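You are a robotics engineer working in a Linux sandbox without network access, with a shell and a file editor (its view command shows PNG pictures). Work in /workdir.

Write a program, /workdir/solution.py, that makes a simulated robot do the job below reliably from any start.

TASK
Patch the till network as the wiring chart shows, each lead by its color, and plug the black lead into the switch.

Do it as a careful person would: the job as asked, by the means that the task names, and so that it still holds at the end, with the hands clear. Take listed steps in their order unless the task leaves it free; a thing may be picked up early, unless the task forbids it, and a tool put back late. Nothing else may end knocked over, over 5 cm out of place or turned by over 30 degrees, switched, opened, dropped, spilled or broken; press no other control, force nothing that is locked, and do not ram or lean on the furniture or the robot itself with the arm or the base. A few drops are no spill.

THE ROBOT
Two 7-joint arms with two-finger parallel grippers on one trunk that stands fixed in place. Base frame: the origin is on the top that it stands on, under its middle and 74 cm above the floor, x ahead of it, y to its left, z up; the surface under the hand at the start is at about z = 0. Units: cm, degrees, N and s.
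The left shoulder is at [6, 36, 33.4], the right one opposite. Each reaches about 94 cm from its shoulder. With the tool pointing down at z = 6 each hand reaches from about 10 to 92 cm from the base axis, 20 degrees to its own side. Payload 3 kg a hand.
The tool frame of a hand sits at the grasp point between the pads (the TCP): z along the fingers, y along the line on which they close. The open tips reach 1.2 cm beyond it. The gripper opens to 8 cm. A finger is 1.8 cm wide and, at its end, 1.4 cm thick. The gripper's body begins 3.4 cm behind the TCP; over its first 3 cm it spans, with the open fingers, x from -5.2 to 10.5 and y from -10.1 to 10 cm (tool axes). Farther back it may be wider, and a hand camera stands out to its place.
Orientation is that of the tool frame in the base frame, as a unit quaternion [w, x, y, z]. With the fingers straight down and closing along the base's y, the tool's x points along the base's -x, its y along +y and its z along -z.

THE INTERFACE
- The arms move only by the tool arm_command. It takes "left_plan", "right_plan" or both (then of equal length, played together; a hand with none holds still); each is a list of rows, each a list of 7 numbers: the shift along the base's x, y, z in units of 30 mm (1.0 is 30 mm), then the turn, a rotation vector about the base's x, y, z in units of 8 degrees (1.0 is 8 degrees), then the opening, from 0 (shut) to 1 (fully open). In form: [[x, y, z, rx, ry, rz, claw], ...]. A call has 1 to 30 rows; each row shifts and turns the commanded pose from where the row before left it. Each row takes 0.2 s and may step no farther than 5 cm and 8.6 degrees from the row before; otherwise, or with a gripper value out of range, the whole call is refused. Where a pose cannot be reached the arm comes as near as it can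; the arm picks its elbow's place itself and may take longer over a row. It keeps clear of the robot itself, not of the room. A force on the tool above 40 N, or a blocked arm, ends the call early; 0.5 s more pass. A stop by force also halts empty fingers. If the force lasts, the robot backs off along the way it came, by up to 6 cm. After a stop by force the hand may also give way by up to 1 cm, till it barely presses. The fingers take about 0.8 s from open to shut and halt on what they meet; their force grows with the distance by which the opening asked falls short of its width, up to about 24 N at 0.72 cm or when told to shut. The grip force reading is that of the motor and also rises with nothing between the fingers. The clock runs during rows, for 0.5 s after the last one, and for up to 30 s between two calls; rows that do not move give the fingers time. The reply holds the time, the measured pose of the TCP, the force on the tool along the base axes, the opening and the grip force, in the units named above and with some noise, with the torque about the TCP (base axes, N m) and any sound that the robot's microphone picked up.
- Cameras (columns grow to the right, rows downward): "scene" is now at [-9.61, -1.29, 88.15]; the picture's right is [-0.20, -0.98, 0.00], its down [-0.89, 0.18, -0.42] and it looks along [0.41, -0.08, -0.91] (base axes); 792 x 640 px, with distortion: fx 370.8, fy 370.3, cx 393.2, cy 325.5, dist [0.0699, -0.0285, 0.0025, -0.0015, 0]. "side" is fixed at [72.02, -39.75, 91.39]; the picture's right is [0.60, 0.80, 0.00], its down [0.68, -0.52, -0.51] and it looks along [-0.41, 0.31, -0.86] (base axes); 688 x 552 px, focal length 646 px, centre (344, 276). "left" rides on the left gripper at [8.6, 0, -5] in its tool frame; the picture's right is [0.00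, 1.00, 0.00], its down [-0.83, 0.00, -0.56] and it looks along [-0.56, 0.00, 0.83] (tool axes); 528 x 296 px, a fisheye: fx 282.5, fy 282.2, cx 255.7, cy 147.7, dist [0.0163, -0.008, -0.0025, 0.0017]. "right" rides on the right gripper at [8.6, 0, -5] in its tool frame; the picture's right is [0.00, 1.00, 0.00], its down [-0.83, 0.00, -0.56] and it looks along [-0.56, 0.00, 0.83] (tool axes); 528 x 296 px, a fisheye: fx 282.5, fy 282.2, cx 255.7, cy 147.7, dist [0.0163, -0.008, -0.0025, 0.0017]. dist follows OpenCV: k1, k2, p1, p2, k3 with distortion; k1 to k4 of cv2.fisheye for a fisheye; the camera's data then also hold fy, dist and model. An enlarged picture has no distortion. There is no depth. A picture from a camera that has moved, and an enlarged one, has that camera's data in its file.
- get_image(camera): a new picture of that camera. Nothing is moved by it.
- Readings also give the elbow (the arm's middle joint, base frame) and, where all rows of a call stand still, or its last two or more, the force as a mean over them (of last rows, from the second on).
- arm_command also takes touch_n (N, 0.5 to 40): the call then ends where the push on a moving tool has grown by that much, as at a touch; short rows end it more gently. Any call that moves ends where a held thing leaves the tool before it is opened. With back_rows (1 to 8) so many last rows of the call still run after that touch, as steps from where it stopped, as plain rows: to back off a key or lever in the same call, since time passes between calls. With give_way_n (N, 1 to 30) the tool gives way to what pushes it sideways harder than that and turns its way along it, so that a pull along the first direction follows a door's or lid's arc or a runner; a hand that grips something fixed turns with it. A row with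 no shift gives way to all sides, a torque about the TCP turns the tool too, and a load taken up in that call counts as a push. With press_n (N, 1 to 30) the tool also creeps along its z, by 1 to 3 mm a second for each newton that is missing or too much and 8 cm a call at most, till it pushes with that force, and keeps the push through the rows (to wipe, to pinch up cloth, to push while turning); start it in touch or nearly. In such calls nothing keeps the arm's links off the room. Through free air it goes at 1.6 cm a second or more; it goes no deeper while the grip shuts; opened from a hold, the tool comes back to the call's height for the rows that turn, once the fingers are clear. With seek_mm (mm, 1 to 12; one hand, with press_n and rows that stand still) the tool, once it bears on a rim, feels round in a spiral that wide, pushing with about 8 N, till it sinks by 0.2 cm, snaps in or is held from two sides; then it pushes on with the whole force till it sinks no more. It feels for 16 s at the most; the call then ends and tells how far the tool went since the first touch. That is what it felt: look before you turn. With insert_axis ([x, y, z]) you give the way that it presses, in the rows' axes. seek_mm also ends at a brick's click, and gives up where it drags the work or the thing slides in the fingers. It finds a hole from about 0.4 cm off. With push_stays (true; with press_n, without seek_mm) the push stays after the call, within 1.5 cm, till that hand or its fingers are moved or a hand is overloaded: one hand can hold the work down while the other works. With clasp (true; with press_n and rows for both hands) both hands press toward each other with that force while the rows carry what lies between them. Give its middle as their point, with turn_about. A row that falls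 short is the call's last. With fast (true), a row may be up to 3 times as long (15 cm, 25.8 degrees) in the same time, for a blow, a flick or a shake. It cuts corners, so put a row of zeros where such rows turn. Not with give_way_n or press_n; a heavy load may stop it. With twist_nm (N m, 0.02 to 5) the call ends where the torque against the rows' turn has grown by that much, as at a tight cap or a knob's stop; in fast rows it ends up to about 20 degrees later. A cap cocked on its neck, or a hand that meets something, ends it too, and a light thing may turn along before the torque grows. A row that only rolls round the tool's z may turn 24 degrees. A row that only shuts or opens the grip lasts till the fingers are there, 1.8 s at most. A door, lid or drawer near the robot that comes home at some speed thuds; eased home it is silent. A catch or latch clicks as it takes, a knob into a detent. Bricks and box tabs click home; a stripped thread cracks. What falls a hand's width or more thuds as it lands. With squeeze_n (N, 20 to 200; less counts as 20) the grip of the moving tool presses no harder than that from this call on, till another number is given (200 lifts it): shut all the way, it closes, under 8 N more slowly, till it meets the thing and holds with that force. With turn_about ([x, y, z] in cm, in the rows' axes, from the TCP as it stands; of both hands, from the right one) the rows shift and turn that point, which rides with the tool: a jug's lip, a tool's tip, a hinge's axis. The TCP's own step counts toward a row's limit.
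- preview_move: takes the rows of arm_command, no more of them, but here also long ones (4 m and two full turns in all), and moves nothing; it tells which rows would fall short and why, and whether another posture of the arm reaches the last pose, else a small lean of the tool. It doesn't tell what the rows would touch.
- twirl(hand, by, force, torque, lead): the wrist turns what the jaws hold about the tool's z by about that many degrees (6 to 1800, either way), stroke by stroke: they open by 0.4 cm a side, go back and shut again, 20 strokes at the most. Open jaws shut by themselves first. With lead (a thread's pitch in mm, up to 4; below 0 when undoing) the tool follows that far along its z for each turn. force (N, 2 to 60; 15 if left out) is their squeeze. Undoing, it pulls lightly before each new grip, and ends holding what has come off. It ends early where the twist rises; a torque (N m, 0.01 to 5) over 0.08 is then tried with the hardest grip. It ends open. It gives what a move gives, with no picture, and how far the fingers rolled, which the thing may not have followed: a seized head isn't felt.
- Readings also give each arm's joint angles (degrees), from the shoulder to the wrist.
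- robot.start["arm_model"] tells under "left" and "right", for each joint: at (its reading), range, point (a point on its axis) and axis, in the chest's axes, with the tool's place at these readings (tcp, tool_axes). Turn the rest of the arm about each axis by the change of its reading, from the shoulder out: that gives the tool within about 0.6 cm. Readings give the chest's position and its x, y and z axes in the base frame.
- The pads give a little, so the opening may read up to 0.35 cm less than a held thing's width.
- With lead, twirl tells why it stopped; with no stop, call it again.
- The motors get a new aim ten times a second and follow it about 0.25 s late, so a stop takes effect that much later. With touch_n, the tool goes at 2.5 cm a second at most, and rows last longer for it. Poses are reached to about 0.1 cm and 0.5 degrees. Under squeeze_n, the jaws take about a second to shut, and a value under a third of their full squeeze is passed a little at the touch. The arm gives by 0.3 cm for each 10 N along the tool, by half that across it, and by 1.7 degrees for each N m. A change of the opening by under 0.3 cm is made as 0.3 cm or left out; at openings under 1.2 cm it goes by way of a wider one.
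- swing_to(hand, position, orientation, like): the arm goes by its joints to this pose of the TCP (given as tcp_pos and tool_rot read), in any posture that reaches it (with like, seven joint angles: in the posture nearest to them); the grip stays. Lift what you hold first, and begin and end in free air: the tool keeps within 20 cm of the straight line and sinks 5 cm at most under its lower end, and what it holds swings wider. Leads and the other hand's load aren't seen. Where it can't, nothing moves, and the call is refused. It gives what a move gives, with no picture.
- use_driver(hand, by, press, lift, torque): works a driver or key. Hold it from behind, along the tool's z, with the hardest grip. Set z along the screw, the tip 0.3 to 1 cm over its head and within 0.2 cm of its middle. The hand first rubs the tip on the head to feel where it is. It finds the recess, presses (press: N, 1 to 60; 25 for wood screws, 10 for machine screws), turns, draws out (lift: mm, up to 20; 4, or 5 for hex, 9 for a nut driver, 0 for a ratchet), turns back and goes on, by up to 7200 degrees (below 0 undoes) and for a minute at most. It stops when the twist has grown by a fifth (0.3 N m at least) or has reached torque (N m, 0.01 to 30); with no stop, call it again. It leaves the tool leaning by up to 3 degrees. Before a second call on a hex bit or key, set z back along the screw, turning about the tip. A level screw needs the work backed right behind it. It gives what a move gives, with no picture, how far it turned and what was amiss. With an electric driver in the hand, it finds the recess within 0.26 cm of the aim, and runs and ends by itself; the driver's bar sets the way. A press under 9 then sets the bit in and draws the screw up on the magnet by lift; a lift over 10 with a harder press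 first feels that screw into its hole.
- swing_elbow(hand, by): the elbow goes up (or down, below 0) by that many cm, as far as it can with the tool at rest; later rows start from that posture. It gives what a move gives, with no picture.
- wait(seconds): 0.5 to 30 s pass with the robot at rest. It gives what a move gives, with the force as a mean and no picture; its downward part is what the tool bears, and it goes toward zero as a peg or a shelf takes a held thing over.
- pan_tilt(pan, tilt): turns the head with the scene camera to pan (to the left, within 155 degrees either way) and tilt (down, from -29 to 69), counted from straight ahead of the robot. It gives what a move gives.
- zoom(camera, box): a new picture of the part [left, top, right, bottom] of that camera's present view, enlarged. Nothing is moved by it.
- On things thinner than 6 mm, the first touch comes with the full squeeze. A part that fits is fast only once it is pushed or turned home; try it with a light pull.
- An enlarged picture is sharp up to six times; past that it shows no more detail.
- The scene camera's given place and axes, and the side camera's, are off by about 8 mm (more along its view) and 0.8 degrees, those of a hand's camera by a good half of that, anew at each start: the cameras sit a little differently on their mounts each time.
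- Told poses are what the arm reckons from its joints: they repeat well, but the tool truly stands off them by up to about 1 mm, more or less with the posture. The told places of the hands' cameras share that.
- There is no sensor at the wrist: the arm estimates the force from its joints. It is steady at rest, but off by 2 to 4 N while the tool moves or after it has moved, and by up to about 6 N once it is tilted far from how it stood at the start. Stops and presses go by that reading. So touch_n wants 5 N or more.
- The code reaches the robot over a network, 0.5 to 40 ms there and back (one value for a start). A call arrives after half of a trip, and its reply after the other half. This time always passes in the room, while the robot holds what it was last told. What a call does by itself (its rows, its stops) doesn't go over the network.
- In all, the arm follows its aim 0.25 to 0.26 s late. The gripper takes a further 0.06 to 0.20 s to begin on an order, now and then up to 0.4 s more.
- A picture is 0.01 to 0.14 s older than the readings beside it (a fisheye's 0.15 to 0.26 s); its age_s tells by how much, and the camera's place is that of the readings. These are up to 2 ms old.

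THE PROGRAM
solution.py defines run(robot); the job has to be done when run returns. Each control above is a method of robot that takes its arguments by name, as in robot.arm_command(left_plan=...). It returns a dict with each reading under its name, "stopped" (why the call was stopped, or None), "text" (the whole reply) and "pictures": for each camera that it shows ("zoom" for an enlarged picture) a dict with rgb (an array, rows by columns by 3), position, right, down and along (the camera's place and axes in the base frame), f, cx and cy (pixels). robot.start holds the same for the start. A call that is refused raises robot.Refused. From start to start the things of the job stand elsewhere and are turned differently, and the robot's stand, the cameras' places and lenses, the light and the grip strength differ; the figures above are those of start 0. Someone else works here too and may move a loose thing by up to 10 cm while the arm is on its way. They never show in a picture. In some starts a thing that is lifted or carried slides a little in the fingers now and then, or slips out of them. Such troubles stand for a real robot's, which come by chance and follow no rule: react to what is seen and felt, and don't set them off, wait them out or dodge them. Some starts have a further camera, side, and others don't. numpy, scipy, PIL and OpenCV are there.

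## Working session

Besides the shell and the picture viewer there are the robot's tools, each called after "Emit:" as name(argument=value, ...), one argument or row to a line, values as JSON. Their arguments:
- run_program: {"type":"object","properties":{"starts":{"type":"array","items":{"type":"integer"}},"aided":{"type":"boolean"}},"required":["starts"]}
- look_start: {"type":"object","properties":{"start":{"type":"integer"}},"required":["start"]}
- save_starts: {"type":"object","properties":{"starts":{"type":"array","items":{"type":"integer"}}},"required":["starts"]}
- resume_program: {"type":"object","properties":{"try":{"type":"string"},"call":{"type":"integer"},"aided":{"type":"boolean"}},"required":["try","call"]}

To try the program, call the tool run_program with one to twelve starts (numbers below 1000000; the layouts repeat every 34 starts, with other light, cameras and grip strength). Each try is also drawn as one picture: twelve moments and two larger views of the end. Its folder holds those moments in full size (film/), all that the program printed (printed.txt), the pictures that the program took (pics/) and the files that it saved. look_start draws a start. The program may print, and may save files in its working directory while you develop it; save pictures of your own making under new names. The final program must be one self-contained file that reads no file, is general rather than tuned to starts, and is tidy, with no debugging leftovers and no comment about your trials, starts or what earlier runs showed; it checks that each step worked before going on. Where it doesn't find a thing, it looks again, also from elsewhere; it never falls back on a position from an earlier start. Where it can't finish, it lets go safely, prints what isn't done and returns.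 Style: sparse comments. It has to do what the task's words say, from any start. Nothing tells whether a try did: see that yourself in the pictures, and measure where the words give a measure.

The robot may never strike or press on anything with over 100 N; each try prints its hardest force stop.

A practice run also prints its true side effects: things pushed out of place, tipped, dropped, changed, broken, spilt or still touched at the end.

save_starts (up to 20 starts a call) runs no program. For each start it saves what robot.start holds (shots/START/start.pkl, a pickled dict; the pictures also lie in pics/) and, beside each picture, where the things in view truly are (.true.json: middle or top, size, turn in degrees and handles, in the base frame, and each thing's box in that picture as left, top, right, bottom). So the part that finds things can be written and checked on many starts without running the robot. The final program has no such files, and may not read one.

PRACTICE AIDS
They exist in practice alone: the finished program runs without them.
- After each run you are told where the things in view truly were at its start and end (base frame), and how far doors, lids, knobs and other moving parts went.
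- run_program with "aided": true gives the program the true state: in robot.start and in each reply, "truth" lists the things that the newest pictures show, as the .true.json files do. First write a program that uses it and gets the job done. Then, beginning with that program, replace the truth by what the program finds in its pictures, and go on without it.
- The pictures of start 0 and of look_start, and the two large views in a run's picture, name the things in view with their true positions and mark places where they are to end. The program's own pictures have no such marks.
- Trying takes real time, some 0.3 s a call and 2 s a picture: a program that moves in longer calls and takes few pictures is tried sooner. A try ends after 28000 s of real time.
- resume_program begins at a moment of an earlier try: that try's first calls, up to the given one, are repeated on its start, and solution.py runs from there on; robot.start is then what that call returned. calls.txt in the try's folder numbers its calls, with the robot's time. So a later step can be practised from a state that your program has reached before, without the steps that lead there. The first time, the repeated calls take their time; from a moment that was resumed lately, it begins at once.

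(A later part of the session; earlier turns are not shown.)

View /workdir/tmp/a.png

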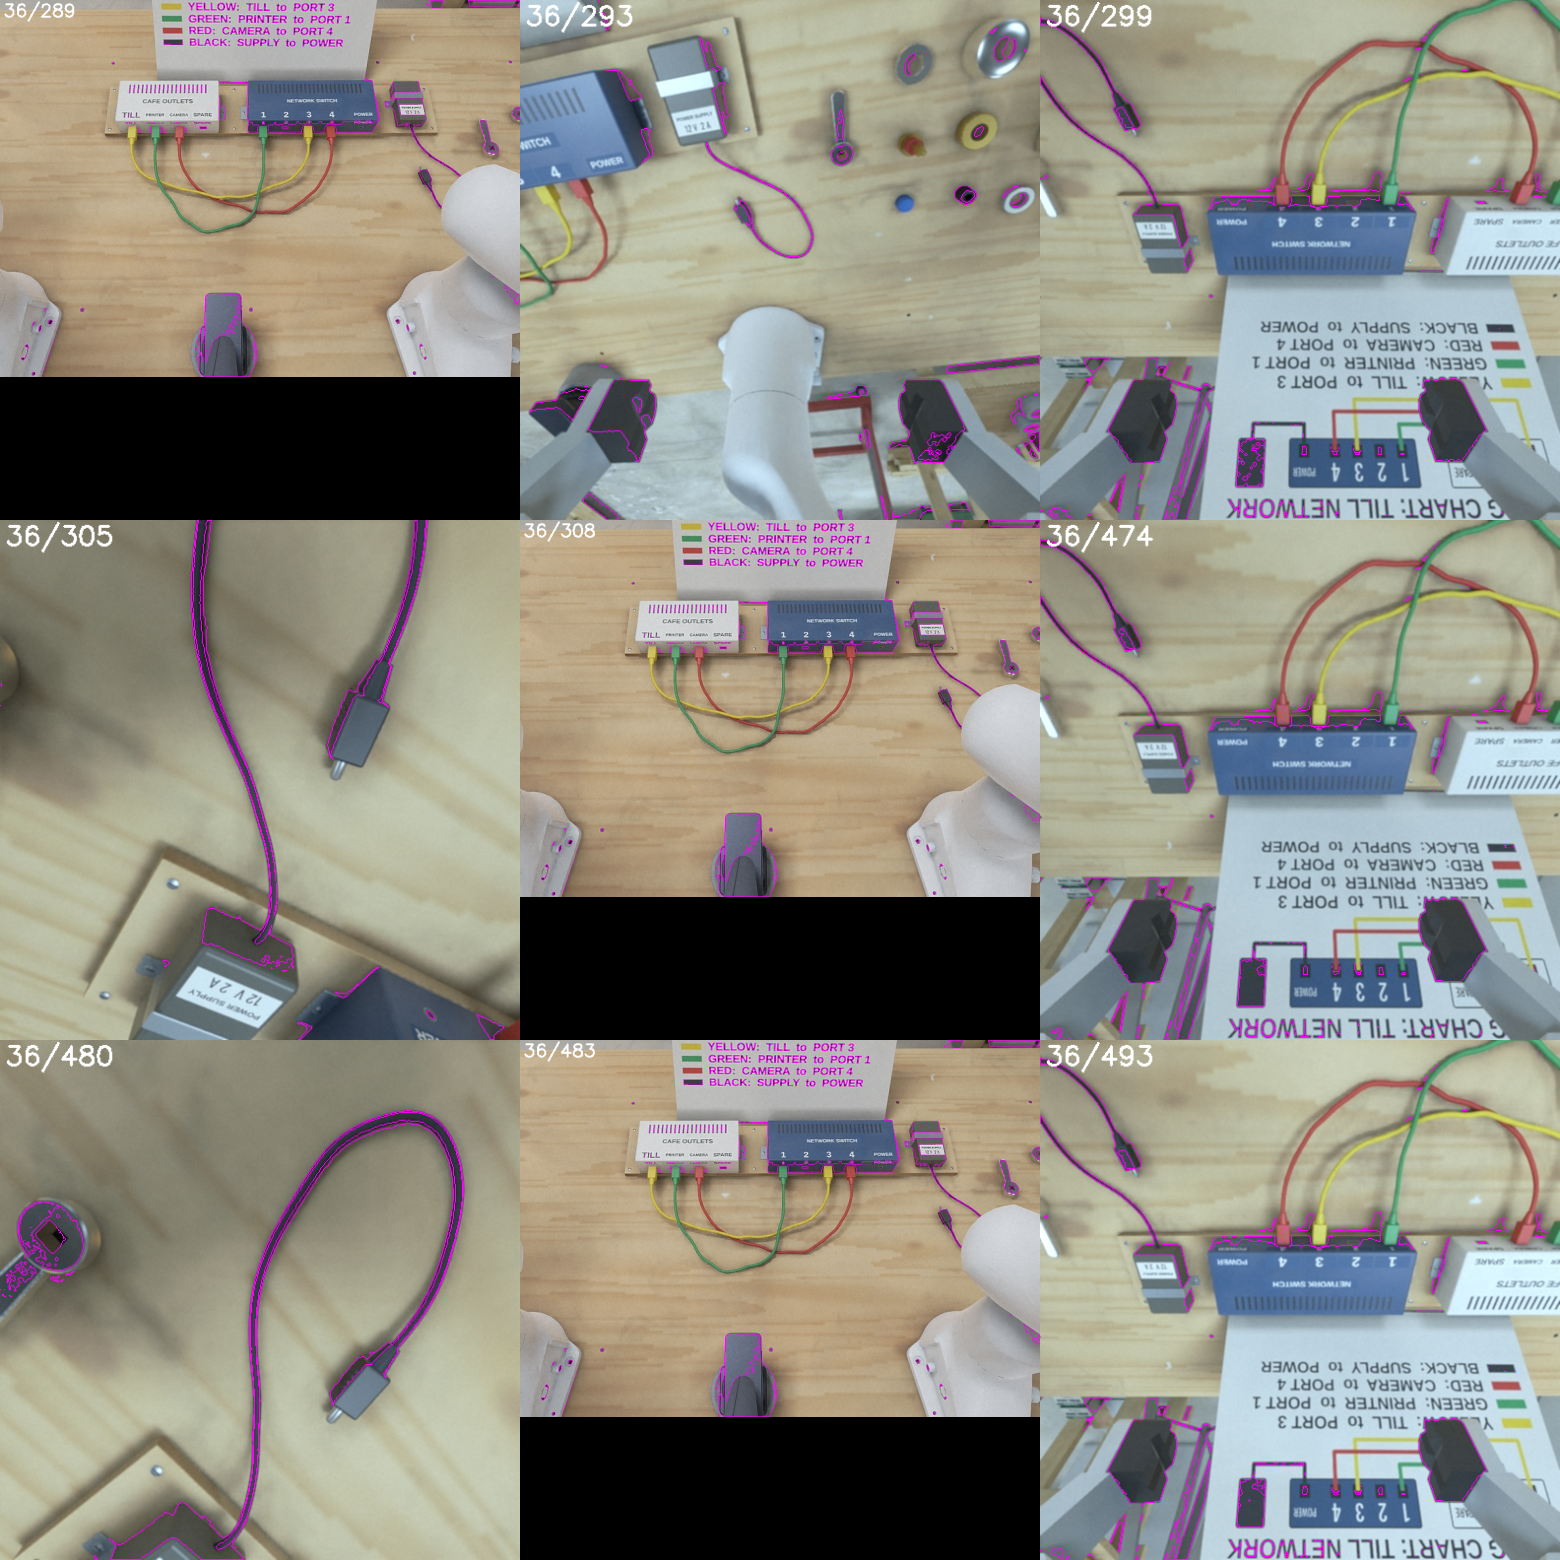

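```bash
cd /workdir; ls; wc -l src/*.py; cat src/p1_base.py
```

```text
build.sh
mk.sh
pics
runs
shots
solution.py
src
start0
tmp
   46 src/dbg.py
  272 src/p1_base.py
  309 src/p2_leads.py
  248 src/p3_arm.py
  181 src/p4_setup.py
  211 src/p5_plan.py
  394 src/p6_act.py
   16 src/st.py
    9 src/x1.py
   32 src/x2.py
   43 src/x3.py
   38 src/x4.py
   42 src/x5.py
    8 src/x6.py
 1849 total
"""Patches the till network as its wiring chart shows, then plugs the black lead into the switch.

Poses are [x, y, z, yaw, pitch, roll] in cm and degrees. Unless named otherwise they are in the
board's frame: origin on the bench under the TILL port, x into the boxes, y to the left, z up.
A plug's frame sits where its nose leaves its body, x along the nose. A hand's frame sits at the
TCP, x away from its camera, z up its fingers.
"""
from collections import Counter
from dataclasses import dataclass, replace
from itertools import product

import cv2
import numpy as np
from numpy.linalg import inv, norm
from scipy import ndimage as ndi
from scipy.optimize import least_squares
from scipy.spatial import cKDTree
from scipy.spatial.transform import Rotation

PATCH_COLOURS = ('yellow', 'green', 'red')
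COLOURS = PATCH_COLOURS + ('black',)
PORT_NAMES = ('TILL', 'PRINTER', 'CAMERA', 'SPARE', 'PORT 1', 'PORT 2', 'PORT 3', 'PORT 4', 'POWER')
PORTS = np.array([[0.0, -y, 3.4] for y in (0, 4.4, 8.8, 13.2, 24.4, 28.6, 32.8, 37.0, 42.8)])
OUTLETS, SWITCH, POWER = range(0, 4), range(4, 9), 8
BOX_TOP, BOX_DEPTH, SWITCH_WIDTH, SWITCH_MIDDLE = 6.0, 8.9, 23.9, -33.65
CHART_FOOT, CHART_SLOPE = 12.6, 55.0

# Solid things as x range, y range and height: the board, the outlets, the switch, the supply, the chart.
SOLIDS = [(-0.1, 11, -58, 5.8, 1.2), (0, 8.9, -16.2, 2.8, 6), (0, 8.9, -45.6, -21.7, 6),
          (1.3, 9.6, -55.1, -50.2, 5), (12, 35, -70, 25, 27)]
SUPPLY_EXIT, BLACK_LENGTH, PATCH_LENGTH = np.array([0.9, -52.5, 2.5]), 36.0, 49.5
BODY, TAIL, PATCH_NOSE, BLACK_NOSE, CABLE, FLAT = 2.48, -3.73, 1.3, 1.0, 0.5, 0.3
GRIP_X, CARRY_Z, CLEAR_Z, TURN_Z, CARRY_PITCH, SNAG = -1.6, 6.5, 11.0, 18.0, 12.0, 15.0

# Hand camera zooms in degrees: to the right of its axis, below it, and the width.
WIDE, NEAR, DOWN, CLOSE = (0, 0, 81), (0, 0, 59), (0, -12, 61), (0, 0, 41)
PARK_REACH, PARK_AZIMUTH, PARK_Z, TRAVEL_Z = 40.0, 42.0, 38.0, 33.0
GLARE = 0.1
FLIP = np.diag([-1.0, 1.0, -1.0])


class Trouble(Exception):
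    """A step did not work."""


# ---------------------------------------------------------------- geometry

def wrap(angle):
    return (angle + 180.0) % 360.0 - 180.0


def heading(angle):
    angle = np.radians(angle)
    return np.stack([np.cos(angle), np.sin(angle)], -1)


def bearing(v):
    return np.degrees(np.arctan2(v[..., 1], v[..., 0]))


def pose(x=0.0, y=0.0, z=0.0, yaw=0.0, pitch=0.0, roll=0.0):
    return np.stack(np.broadcast_arrays(x, y, z, yaw, pitch, roll), -1).astype(float)


def frame(v):
    """The 4x4 matrix of a pose, or of each in an array of poses."""
    T = np.zeros(v.shape[:-1] + (4, 4))
    angles = (v[..., 3:] * [1, -1, 1]).reshape(-1, 3)
    T[..., :3, :3] = Rotation.from_euler('ZYX', angles, degrees=True).as_matrix().reshape(T[..., :3, :3].shape)
    T[..., :3, 3], T[..., 3, 3] = v[..., :3], 1.0
    return T


def coords(T, near_yaw=0.0):
    yaw, dip, roll = Rotation.from_matrix(T[:3, :3]).as_euler('ZYX', degrees=True)
    return np.r_[T[:3, 3], near_yaw + wrap(yaw - near_yaw), -dip, roll]


def apply(T, points):
    shift = T[..., None, :3, 3] if T.ndim > 2 else T[:3, 3]
    return np.asarray(points) @ np.swapaxes(T[..., :3, :3], -1, -2) + shift


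def backed(v, distance):
    """The hand's pose drawn back along its fingers."""
    return np.concatenate([v[..., :3] + distance * frame(v)[..., :3, 2], v[..., 3:]], -1)


def grid(xs, ys, zs):
    return np.stack(np.meshgrid(xs, ys, zs, indexing='ij'), -1).astype(float)


def combinations(*options):
    return [axis.ravel() for axis in np.meshgrid(*options, indexing='ij')]


def block(xs, ys, zs):
    return grid(xs, ys, zs).reshape(-1, 3)


def sub_peak(values):
    i = int(np.clip(np.argmax(values), 1, len(values) - 2))
    bend = values[i - 1] - 2 * values[i] + values[i + 1]
    return i + (np.clip(0.5 * (values[i - 1] - values[i + 1]) / bend, -1, 1) if bend < 0 else 0)


# ---------------------------------------------------------------- pictures

@dataclass
class View:
    rgb: np.ndarray
    f: float
    centre: np.ndarray
    T: np.ndarray

    @classmethod
    def of(cls, picture):
        T = np.eye(4)
        u, _, v = np.linalg.svd(np.array([picture['right'], picture['down'], picture['along']], float).T)
        T[:3, :3], T[:3, 3] = u @ v, picture['position']
        return cls(picture['rgb'], picture['f'], np.array([picture['cx'], picture['cy']]), T)

    def placed(self, T):
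        return View(self.rgb, self.f, self.centre, T)

    def above_fingers(self):
        """The part of a hand's picture that the fingers do not reach into."""
        return View(self.rgb[:int(self.centre[1] + 0.3 * self.f)], self.f, self.centre, self.T)

    def project(self, points):
        local = (points - self.T[:3, 3]) @ self.T[:3, :3]
        return self.f * local[..., :2] / np.maximum(local[..., 2:], 1e-3) + self.centre

    def behind(self, point, z):
        """Where the line of sight through the point comes down to that height."""
        ray = point - self.T[:3, 3]
        return point[:2] + ray[:2] * (z - point[2]) / ray[2]

    def scale(self, point):
        """Pixels per cm at that point."""
        return self.f / ((point - self.T[:3, 3]) @ self.T[:3, 2])

    def shows(self, pixels, margin=2):
        return np.all((pixels > margin) & (pixels < np.array(self.rgb.shape[1::-1]) - 1 - margin), -1)

    def sample(self, points):
        """The picture at a 2-D grid of points, and where it has them in view."""
        pixels = np.clip(self.project(points), -9, 9999).astype(np.float32)
        image = cv2.remap(self.rgb, pixels[..., 0], pixels[..., 1], cv2.INTER_LINEAR,
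                          borderMode=cv2.BORDER_REPLICATE)
        return image, self.shows(pixels)


def tint(rgb, colour):
    """Positive where the picture has that colour."""
    smooth = cv2.GaussianBlur(rgb.astype(np.float32), (0, 0), 0.8)
    log = np.log(smooth + 8)
    warm, gold = log[..., 0] - log[..., 1], log[..., 1] - log[..., 2]
    if colour == 'red':
        return np.minimum(warm - 0.42, warm - gold - 0.25)
    if colour == 'green':
        return 2 * np.minimum(-warm - 0.15, gold + 0.02)
    if colour == 'yellow':
        return np.minimum(gold - 1.5 * warm - 0.33, 2 * (warm + 0.1))
    if colour == 'blue':
        return np.minimum(-warm - gold - 0.3, -gold - 0.1)
    wood = (warm + gold > 0.22) & (warm + gold < 0.9)
    level, hue = np.median([log[..., 0][wood], (warm + gold)[wood]], 1) if wood.any() else (5.0, 0.45)
    darkness = level - log.max(-1)
    return np.minimum(darkness - 0.4, hue * (0.62 + 0.2 * np.clip(darkness, 0, 1)) - np.abs(warm) - np.abs(gold))


def blobs(mask):
    """The mask's connected parts as arrays of (row, column), largest first."""
    labels, _ = ndi.label(mask, np.ones((3, 3)))
    parts = [np.argwhere(labels[box] == n + 1) + [box[0].start, box[1].start]
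             for n, box in enumerate(ndi.find_objects(labels))]
    return sorted(parts, key=len, reverse=True)


def find_board(view, around, reach, cell):
    """The board's pose in the view's frame, from the outline of the blue switch's top."""
    steps = np.arange(-reach, reach, cell)
    points = grid(around[0] + steps, around[1] + steps, [BOX_TOP])[:, :, 0]
    image, seen = view.sample(points)
    gap = np.ones((int(1.2 / cell) | 1,) * 2, np.uint8)
    mask = cv2.morphologyEx(((tint(image, 'blue') > 0) & seen).astype(np.uint8), cv2.MORPH_CLOSE, gap)
    found = []
    for part in blobs(cv2.morphologyEx(mask, cv2.MORPH_OPEN, gap))[:6]:
        xy = points[part[:, 0], part[:, 1], :2]
        middle, size, angle = cv2.minAreaRect(xy.astype(np.float32))
        if not (21 < max(size) < 29 and 7.5 < min(size) < 15 and len(xy) * cell ** 2 > 0.7 * np.prod(size)):
            continue
        yaw = angle + (90 if size[0] > size[1] else 0)
        if heading(yaw) @ (middle - view.T[:2, 3]) < 0:
            yaw += 180
        ahead, left = heading(yaw), heading(yaw + 90)
        # The front and end faces are blue too, so only the back strip of the top is measured.
        back = np.percentile(xy @ ahead, 99) + 0.1
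        ends = np.percentile((xy @ left)[xy @ ahead > back - 1.5], [1, 99])
        camera = view.T[:2, 3] @ left
        side = (ends.mean() if ends[0] < camera < ends[1] else
                ends[0] + SWITCH_WIDTH / 2 - 0.2 if camera > ends[1] else ends[1] - SWITCH_WIDTH / 2 + 0.2)
        origin = (back - BOX_DEPTH) * ahead + (side - SWITCH_MIDDLE) * left
        found.append((norm(middle - view.T[:2, 3]), pose(*origin, 0, wrap(yaw))))
    return min(found, key=lambda item: item[0])[1] if found else None


def find_port(view, place, search, is_round):
    """Where the port's dark opening shows on the face, within `search` cm of `place`."""
    cell, run = 0.02, (9 if is_round else 35)
    half_w, half_h = (16, 16) if is_round else (32, 23)
    slack = 5 if search > 1 else 3
    edge_room = slack + 4
    spare = int(search / cell) + edge_room
    ys, zs = (-cell * np.arange(-n - spare, n + spare + 1) for n in (half_w, half_h))
    image, _ = view.sample(place + grid([0], ys, zs)[0].transpose(1, 0, 2))
    grey = np.log(image.mean(2) + 10)
    across = ndi.uniform_filter1d(ndi.gaussian_filter(grey, 1.5, order=(0, 1)), run, 0)
    down = ndi.uniform_filter1d(ndi.gaussian_filter(grey, 1.5, order=(1, 0)), run, 1)
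    sides = [np.roll(ndi.maximum_filter1d(sign * edge, 2 * slack + 1, axis), -sign * half, axis)
             for edge, axis, half in ((across, 1, half_w), (down, 0, half_h)) for sign in (-1, 1)]
    top, left = half_h + edge_room, half_w + edge_room
    score = ndi.gaussian_filter(np.min(sides, 0), 1.5)[top:-top, left:-left]
    if score.max() < 0.02:
        return None
    i, j = np.add(np.unravel_index(score.argmax(), score.shape), (top, left))

    def middle(line, at, half):
        starts = {sign: at + sign * half - edge_room for sign in (-1, 1)}
        return np.mean([n + sub_peak(sign * line[n:n + 2 * edge_room + 1]) for sign, n in starts.items()])

    found = place + [0, ys[0] - cell * middle(across[i], j, half_w), zs[0] - cell * middle(down[:, j], i, half_h)]
    return found if view.shows(view.project(found), 0.7 * view.scale(found)) else None


def read_chart(view):
    """Follows each coloured line of the chart's drawing to the two squares that it joins."""
    cell = 0.08
    up, across = np.arange(36, 8, -cell), np.arange(25, -65, -cell)
    run, rise = heading(CHART_SLOPE)
    points = np.stack(np.broadcast_arrays(CHART_FOOT + run * up[:, None], across, rise * up[:, None]), -1)
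    image, seen = view.sample(points)
    panels = [p for p in blobs((tint(image, 'blue') > 0) & seen)[:4] if 12 < np.ptp(p[:, 1]) * cell < 20]
    if not panels:
        return None
    panel = panels[0]
    top, bottom, width = panel[:, 0].min(), panel[:, 0].max(), np.ptp(panel[:, 1])
    first, last = max(int(panel[:, 1].min() - 1.15 * width), 0), panel[:, 1].max()
    drawing = image[top:int(bottom + 0.4 * width), first:last]
    tips = {}
    for colour in PATCH_COLOURS:
        line = [p for p in blobs(tint(drawing, colour) > 0) if len(p) > 60]
        if not line:
            return None
        line = np.concatenate(line)
        outlet_side = line[:, 1] < panel[:, 1].min() - first
        if outlet_side.all() or not outlet_side.any():
            return None
        tips[colour] = [p[p[:, 0] <= p[:, 0].min() + 3].mean(0) for p in (line[outlet_side], line[~outlet_side])]
    rows, columns = np.concatenate(list(tips.values())).T
    every = np.arange(drawing.shape[1])
    level = np.polyval(np.polyfit(columns, rows, 1), every) - 0.022 * width
    profile = ndi.map_coordinates(drawing[..., 2].astype(float), [level, every], order=1)
    dark = profile < 0.7 * np.median(image[panel[:, 0], panel[:, 1], 2])
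    squares = np.array(sorted(p[:, 1].mean() for p in blobs(dark[None]) if len(p) > 0.05 * width))
    if len(squares) != len(PORTS):
        return None
    wiring = {colour: [int(np.abs(squares - tip[1]).argmin()) for tip in ends] for colour, ends in tips.items()}
    used = sum(wiring.values(), [])
    fits = np.abs(squares[used] - columns).max() < 0.04 * width and len(set(used) - {POWER}) == len(used)
    return wiring if fits and all(a in OUTLETS and b in SWITCH for a, b in wiring.values()) else None
```

```bash
cd /workdir; cat src/p2_leads.py
```

```text
# ---------------------------------------------------------------- plugs and leads

def plug_hulls():
    """A plug's rounded body and its tapered sleeve, as points on two convex hulls."""
    rounding, corner = 0.14, block([0, 1], [0, 1], [0, 1])[1:]
    corner = np.array([BODY / 2, 0.743, 0.71]) - rounding + rounding * corner / norm(corner, axis=1, keepdims=True)
    body = (block([-1, 1], [-1, 1], [-1, 1])[:, None] * corner).reshape(-1, 3) - [BODY / 2, 0, 0]
    ring = heading(np.arange(0, 360, 15))
    return body, np.concatenate([np.c_[np.full(len(ring), x), r * ring] for x, r in ((-BODY, 0.54), (TAIL, 0.32))])


PLUG_HULLS = plug_hulls()


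def outline(view, v):
    """Points of the plug, in its own frame, that lie on its silhouette, and their normals in the picture."""
    hulls, rims = [], []
    for part in PLUG_HULLS:
        pixels = view.project(apply(frame(v), part)).astype(np.float32)
        order = cv2.convexHull(pixels, returnPoints=False).ravel()
        ring = part[np.r_[order, order[0]]]
        along = np.r_[0, np.cumsum(norm(np.diff(ring, axis=0), axis=1))]
        rims.append(np.stack([np.interp(np.arange(0, along[-1], 0.1), along, axis) for axis in ring.T], 1))
        hulls.append(pixels[order])
    points, normals = [], []
    for rim, other in zip(rims, hulls[::-1]):
        pixels = view.project(apply(frame(v), rim))
        free = np.array([cv2.pointPolygonTest(other, tuple(map(float, pixel)), False) < 0 for pixel in pixels])
        free &= rim[:, 0] > TAIL + 0.1
        points.append(rim[free])
        normals.append(heading(bearing(np.roll(pixels, -1, 0) - np.roll(pixels, 1, 0)) - 90)[free])
    return np.concatenate(points), np.concatenate(normals)


def softened(error):
    return np.sign(error) * np.sqrt(np.log1p(error ** 2))


def fit_plug(view, colour, prior, spread, shifts=((0, 0, 0, 0, 0, 0),), sides=True):
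    """Fits the plug's silhouette to its colour. Gives its pose and the share of outline that matches."""
    mask = (tint(view.rgb, colour) > (0 if colour == 'black' else -GLARE)).astype(np.uint8)
    inside, outside = (cv2.distanceTransform(m, cv2.DIST_L2, cv2.DIST_MASK_PRECISE) for m in (mask, 1 - mask))
    field = cv2.GaussianBlur(np.clip(outside - inside, -300, 300), (0, 0), 1.0) / view.scale(prior[:3])

    def rim(v):
        points = outline(view, v)[0]
        return points[sides | (np.abs(points[:, 1]) < 0.56)]

    def gaps(v, points):
        pixels = view.project(apply(frame(v), points))
        return ndi.map_coordinates(field, pixels.T[::-1], order=1, mode='constant', cval=1.0)

    def cost(v, points, soft):
        return np.r_[softened(gaps(v, points) / soft), (v - prior) / spread]

    best = None
    for shift in shifts:
        v = prior + shift
        for soft in (0.25, 0.08, 0.04):
            v = least_squares(cost, v, x_scale=[1, 1, 1, 30, 30, 30], args=(rim(v), soft), max_nfev=25).x
        match = np.mean(np.abs(gaps(v, rim(v))) < 0.06)
        if best is None or match > best[1] + 0.03:
            best = v, match
        if match > 0.85:
            break
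    return sharpen_fit(view, best[0], prior, spread), best[1]


def sharpen_fit(view, v, prior, spread):
    """Moves the outline to where the picture is half way from the colour inside it to that outside."""
    image, scale = cv2.GaussianBlur(view.rgb.astype(np.float32), (0, 0), 0.7), view.scale(v[:3])

    def cost(v, points, edges, normals, weights):
        gaps = np.sum((view.project(apply(frame(v), points)) - edges) * normals, 1) / scale
        return np.r_[weights * softened(gaps / 0.025), (v - prior) / spread]

    for reach in (0.16, 0.12, 0.09):
        points, normals = outline(view, v)
        pixels, offsets = view.project(apply(frame(v), points)), np.linspace(-1, 1, 21) * max(reach * scale, 4)
        cuts = (pixels[:, None] + offsets[:, None] * normals[:, None]).astype(np.float32)
        cuts = cv2.remap(image, cuts[..., 0], cuts[..., 1], cv2.INTER_LINEAR, borderMode=cv2.BORDER_REPLICATE)
        outer = cuts[:, -3:].mean(1)
        contrast = cuts[:, :3].mean(1) - outer
        share = np.einsum('nkc,nc->nk', cuts - outer[:, None], contrast) / (np.sum(contrast ** 2, 1)[:, None] + 1)
        edges = pixels + normals * (2 * np.clip(share, 0, 1).mean(1, keepdims=True) - 1) * offsets[-1]
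        weights = np.clip(norm(contrast, axis=1) / 20 - 1, 0, 1)
        v = least_squares(cost, v, x_scale=[1, 1, 1, 30, 30, 30], args=(points, edges, normals, weights), max_nfev=25).x
    return v


def fit_held(view, colour, guess):
    """Fits the plug between the fingers, in the hand's frame."""
    shifts = [pose(), pose(-0.5), pose(0.5), pose(pitch=15), pose(pitch=-15), pose(z=-0.5), pose(1.0), pose(-1.0)]
    held, match = fit_plug(view, colour, guess * [1, 0, 1, 0, 1, 1], [0.3, 0.1, 0.2, 1.5, 6, 5], shifts, colour != 'black')
    # The picture tells distance poorly, so only a large slide along the plug is believed.
    ray = held[:3] - view.T[:3, 3]
    held[:3] -= ray / ray[0] * np.clip(held[0] - guess[0], -0.25, 0.55)
    return sharpen_fit(view, held, held, [0.002, 0.1, 0.2, 1.0, 2, 2]), match


def on_its_side(view, v):
    """Whether a patch plug has the ribs and the narrow nose of its side face on top."""
    def strip(xs, ys, z):
        return np.log(view.sample(apply(frame(v), grid(xs, ys, [z])[:, :, 0]))[0] + 10.0)

    xs = np.arange(-2.05, -0.45, 0.02)
    shade = strip(xs, np.arange(-0.4, 0.41, 0.03), 0.71).mean((1, 2))
    ripple = shade - ndi.gaussian_filter1d(shade, 5, mode='nearest')
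    ribs = np.abs(np.exp(2j * np.pi * xs / np.arange(0.25, 0.36, 0.02)[:, None]) @ ripple).max() / len(xs)
    nose = strip(np.arange(0.6, 1.05, 0.03), np.arange(-0.9, 0.91, 0.02), 0.47).mean(0)
    edges = ndi.maximum_filter1d(norm(ndi.gaussian_filter1d(nose, 1.2, axis=0, order=1), axis=1), 3) + 0.002
    middles = np.arange(40, 51)
    narrow, wide = (np.max(edges[middles - half] * edges[middles + half]) for half in (21, 29))
    return abs(v[5]) < 15 and 1000 * ribs + np.log(narrow / wide) > 4


@dataclass
class Plug:
    colour: str
    pose: np.ndarray
    cable: np.ndarray
    hidden: int = 0
    heights: np.ndarray = None

    @property
    def line(self):
        """The cable with its heights; flat on the bench unless they were measured."""
        return np.c_[self.cable, np.full(len(self.cable), FLAT) if self.heights is None else self.heights]


def cable_steps(colour):
    return int(2 * (BLACK_LENGTH + TAIL if colour == 'black' else PATCH_LENGTH + 2 * TAIL))


def hidden_end(colour, cable):
    """Where the plug would lie if the cable, as far as it was traced, ran straight on."""
    yaw, hidden = bearing(cable[-1] - cable[-6]), max(1, cable_steps(colour) - len(cable))
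    rest = cable[-1] + 0.5 * np.arange(hidden, 0, -1)[:, None] * heading(yaw)
    return Plug(colour, pose(*(rest[0] - TAIL * heading(yaw)), 0.7, yaw), np.r_[rest, cable[::-1]], hidden)


def joined(plug, trace):
    """The plug with its cable bridged, where that was lost, to the trace from the lead's other end."""
    near = plug.cable[:max(len(plug.cable) - 3, 1)]
    far = trace[:max(min(len(trace) - 3, cable_steps(plug.colour) - len(near) - 10), 0)]
    gap = round(2 * norm(far[-1] - near[-1])) if len(far) else np.inf
    if len(near) + gap + len(far) > cable_steps(plug.colour) + 10:
        return plug
    return replace(plug, cable=np.r_[near, np.linspace(near[-1], far[-1], gap + 1)[1:-1], far[::-1]])


def lie(port):
    """Which way a lead runs along the board towards that port."""
    return 90 if port in OUTLETS or port == POWER else -90


def wound(plug, port):
    """The plug with its yaw so counted that turning it to 0, into the port, leaves no loop in the cable."""
    line = plug.cable[:-8:3] if len(plug.cable) > 60 else plug.cable[:1]
    yaws = np.unwrap(np.r_[plug.pose[3], bearing(-np.diff(line, axis=0))], period=360)
    return replace(plug, pose=plug.pose + pose(yaw=lie(port) + wrap(yaws[-1] - lie(port)) - yaws[-1]))


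def followed(view, plug):
    """The plug with its cable moved to where this picture shows it. Its width there tells how high it arches."""
    line, camera, offsets = plug.line, view.T[:3, 3], np.arange(-5, 5.01, 0.02)
    across = np.c_[heading(bearing(np.gradient(plug.cable, axis=0)) + 90), np.zeros(len(line))]
    pixels = view.project(line[:, None] + across[:, None] * offsets[:, None])
    cuts = ndi.map_coordinates(tint(view.rgb, plug.colour), np.moveaxis(pixels, -1, 0)[::-1], order=1, cval=1) > 0
    found = []
    for step, (cut, shown) in enumerate(zip(cuts, view.shows(pixels))):
        runs = [offsets[run[:, 1]] for run in blobs(cut[None]) if 12 < len(run) < 80 and shown[run[:, 1]].all()]
        if runs and step > plug.hidden:
            run = min(runs, key=lambda run: abs(run.mean()))
            found.append((step, run.mean(), np.ptp(run) + 0.02))
    if len(found) < 6:
        return None
    steps, shift, width = ndi.median_filter(np.transpose(found), (1, 5), mode='nearest')
    steps = steps.astype(int)
    rays = line[steps] + across[steps] * shift[:, None] - camera
    normals = np.cross(rays, np.gradient(rays, axis=0))
    width *= np.abs(np.sum(normals * across[steps], 1)) / norm(normals, axis=1)
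    heights = camera[2] + rays[:, 2] * CABLE / width
    heights = np.interp(heights, [1.3, 2, 8], [FLAT, 2, 8]) if plug.colour != 'black' else line[steps, 2]
    heights = ndi.gaussian_filter1d(heights, 1.5, mode='nearest')
    points = camera + rays * ((heights - camera[2]) / rays[:, 2])[:, None]
    steps, kept = np.unique(cKDTree(plug.cable).query(points[:, :2])[1], return_index=True)
    moves = points[kept] - line[steps]
    line += np.stack([np.interp(np.arange(len(line)), steps, move) for move in moves.T], 1)
    return replace(plug, pose=plug.pose + pose(*moves[0, :2]), cable=line[:, :2], heights=line[:, 2])


class Bench:
    """The leads that one picture shows, seen from straight above."""

    def __init__(self, view, xs, ys, cell, plugged):
        self.cell, self.corner = cell, np.array([xs[0], ys[0]])
        points = grid(np.arange(*xs, cell), np.arange(*ys, cell), [0.6])[:, :, 0]
        pixels = view.project(points)
        seen = view.shows(pixels) & ~((points[..., 0] > 0.2) & (np.abs(points[..., 1] + 26.1) < 32.5))
        tints = {colour: ndi.map_coordinates(tint(view.rgb, colour), np.moveaxis(pixels, -1, 0)[::-1], order=1)
                 for colour in COLOURS}
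        masks = {colour: (tinted > 0) & seen for colour, tinted in tints.items()}
        # The blurred edge between green and wood looks yellow, and the shade beside a lead black.
        masks['yellow'] &= ~ndi.maximum_filter(masks['green'], 3)
        masks['black'] &= ~ndi.maximum_filter(np.any([masks[c] for c in PATCH_COLOURS], 0), int(0.7 / cell) | 1)
        masks['black'] &= norm(points[..., :2] - SUPPLY_EXIT[:2], axis=-1) < BLACK_LENGTH
        self.masks = {colour: mask.astype(np.float32) for colour, mask in masks.items()}
        self.cord = ((tints['black'] > -0.1) & seen).astype(np.float32)
        self.shown = view.shows(pixels).astype(np.float32)
        self.plugs = {colour: self.find_plugs(colour) for colour in COLOURS}
        masks['black'] &= (points[..., 0] < -1.8) | (points[..., 1] < -47)
        marks, nose = [], block(np.arange(0, 1.2, cell), np.arange(-0.5, 0.55, cell), [0])
        for n, colour in enumerate(COLOURS):
            mask = ndi.binary_opening(masks[colour], np.ones((2, 2)))
            tall = ndi.uniform_filter(self.masks[colour], int(1.1 / cell) | 1) > 0.85
            tall = ndi.maximum_filter(tall, int(1.4 / cell) | 1) | ((points[..., 0] > -9) & (colour in plugged))
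            marks.append(np.c_[points[mask][:, :2], tall[mask], np.full(mask.sum(), n)])
            marks += [np.c_[apply(frame(plug.pose), nose)[:, :2], np.tile([1, n], (len(nose), 1))] for plug in self.plugs[colour]]
        self.marks = np.concatenate(marks)

    def at(self, image, xy, order=0):
        return ndi.map_coordinates(image, np.moveaxis((xy - self.corner) / self.cell, -1, 0), order=order)

    def find_plugs(self, colour):
        """The plugs of that colour, best first."""
        own = self.masks[colour]
        # Where another lead lies on top, it is taken as half likely to hide this one.
        mask = np.maximum(own, 0.5 * np.max([self.masks[c] for c in PATCH_COLOURS], 0))
        dense = ndi.uniform_filter(mask, int(1.5 / self.cell) | 1) > 0.62
        dense &= ndi.uniform_filter(own, int(1.5 / self.cell) | 1) > 0.3
        stride = max(1, round(0.15 / self.cell))
        middles = np.argwhere(dense[::stride, ::stride]) * stride * self.cell + self.corner
        if not len(middles):
            return []
        middles = middles[::1 + len(middles) // 3000]
        half = BODY / 2
        regions = [(0.7, block(np.linspace(0.2 - half, half - 0.2, 6), [-0.55, -0.2, 0.2, 0.55], [0])),
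                   (0.3, block(-half - np.linspace(0.3, 1.8, 6), [0], [0])),
                   (-0.35, block(half + np.linspace(0.45, 1.2, 3), [-0.4, 0, 0.4], [0])),
                   (-0.35, block(np.linspace(-half, half, 5), [-1.3, 1.3], [0])),
                   (-0.3, block(-half - np.linspace(0.6, 1.4, 3), [-0.85, 0.85], [0]))]
        yaws = np.arange(-180, 180, 5.0)
        score = sum(weight * self.at(mask if weight > 0 else own,
                                     middles[:, None, None] + apply(frame(pose(yaw=yaws)), region)[..., :2]).mean(2)
                    for weight, region in regions)
        found = []
        while score.max() > 0.66 and len(found) < 6:
            i = score.max(1).argmax()
            near = norm(middles - middles[i], axis=1) < 2.2
            rows, columns = np.nonzero((score > score.max() - 0.03) & near[:, None])
            yaw = bearing(heading(yaws[columns]).mean(0))
            front = middles[rows].mean(0) + half * heading(yaw)
            cable = self.trace(colour, front + TAIL * heading(yaw), yaw + 180)
            if len(cable) > 3 or not self.at(self.shown, front[None] + (TAIL - 2.5) * heading(yaw))[0]:
                found.append((score.max() + 0.01 * min(len(cable), 40), Plug(colour, pose(*front, 0.7, yaw), cable)))
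            score[near] = 0
        return [plug for _, plug in sorted(found, key=lambda item: -item[0])]

    def trace(self, colour, start, yaw):
        """Follows a cable in steps of 0.5 cm, across short gaps."""
        soft = ndi.gaussian_filter(self.cord if colour == 'black' else self.masks[colour], 0.22 / self.cell)
        turns, points, gap = np.arange(-24.0, 25, 3), [start], 0
        while len(points) < cable_steps(colour) and gap < 8:
            ahead = points[-1] + heading(yaw + turns)[:, None] * np.array([0.6, 1.1, 1.6])[:, None]
            score = self.at(soft, ahead, 1).mean(1) - 0.001 * np.abs(turns)
            gap = gap + 1 if score.max() < 0.2 else 0
            yaw += 0 if gap else turns[score.argmax()]
            points.append(points[-1] + 0.5 * heading(yaw))
        return np.array(points[:len(points) - gap])


def without(marks, plug):
    """The marks (x, y, tall, colour) of all but this plug and its cable."""
    local = apply(inv(frame(plug.pose * [1, 1, 0, 1, 0, 0])), marks[:, :3] * [1, 1, 0])
    body = (np.abs(local[:, 0] + 1.3) < 3.3) & (np.abs(local[:, 1]) < 1.6)
    cable = cKDTree(plug.cable).query(marks[:, :2], distance_upper_bound=0.9)[0] < 0.9
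    colours = np.array(COLOURS)[marks[:, 3].astype(int)]
    return marks[~((body | cable) & (colours == plug.colour) | body & (colours == 'black'))]


def covered(marks, hands, half_width, half_length=1.0):
    """How many marks lie under or between the fingers, for each pose."""
    counts = np.zeros(len(hands), int)
    if len(marks):
        near = cKDTree(marks[:, :2]).query_ball_point(hands[:, :2], np.hypot(half_length, half_width))
        for n, hand in enumerate(hands):
            along, across = np.abs(heading(hand[3] + np.array([0, 90])) @ (marks[near[n], :2] - hand[:2]).T)
            counts[n] = np.sum((along < half_length) & (across < half_width))
    return counts


def crowding(counts):
    """The cost of so many marks under the fingers."""
    return np.where(counts < 3, 0, 14 + np.minimum(counts / 3, 16))


def finger_points(opening):
    pads = block([-0.9, 0.9], [opening / 2, opening / 2 + 1.4], [-1.2, 0.8])
    shanks = np.concatenate([block([-1, 1], [opening / 2 + 1.4 + 0.42 * (z - 0.8)], [z]) for z in (1.5, 2.2, 2.9)])
    return np.concatenate([np.r_[pads, shanks] * [1, side, 1] for side in (-1, 1)])


HAND_POINTS = np.concatenate([
    block([-2.4, 2.4], np.linspace(-10.1, 10.1, 31), [3.4]), block([-1.2, 0, 1.2], [-10.1, 10.1], [3.4]),
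    block([-3.2, 3.2], np.linspace(-10.3, 10.3, 11), [5.0]), block([3.4, 4.4, 5.4], [-1.6, 0, 1.6], [4.4]),
    block([-7.4, -9.2, -11.0], [-2.2, 2.2], [3.4])])
```

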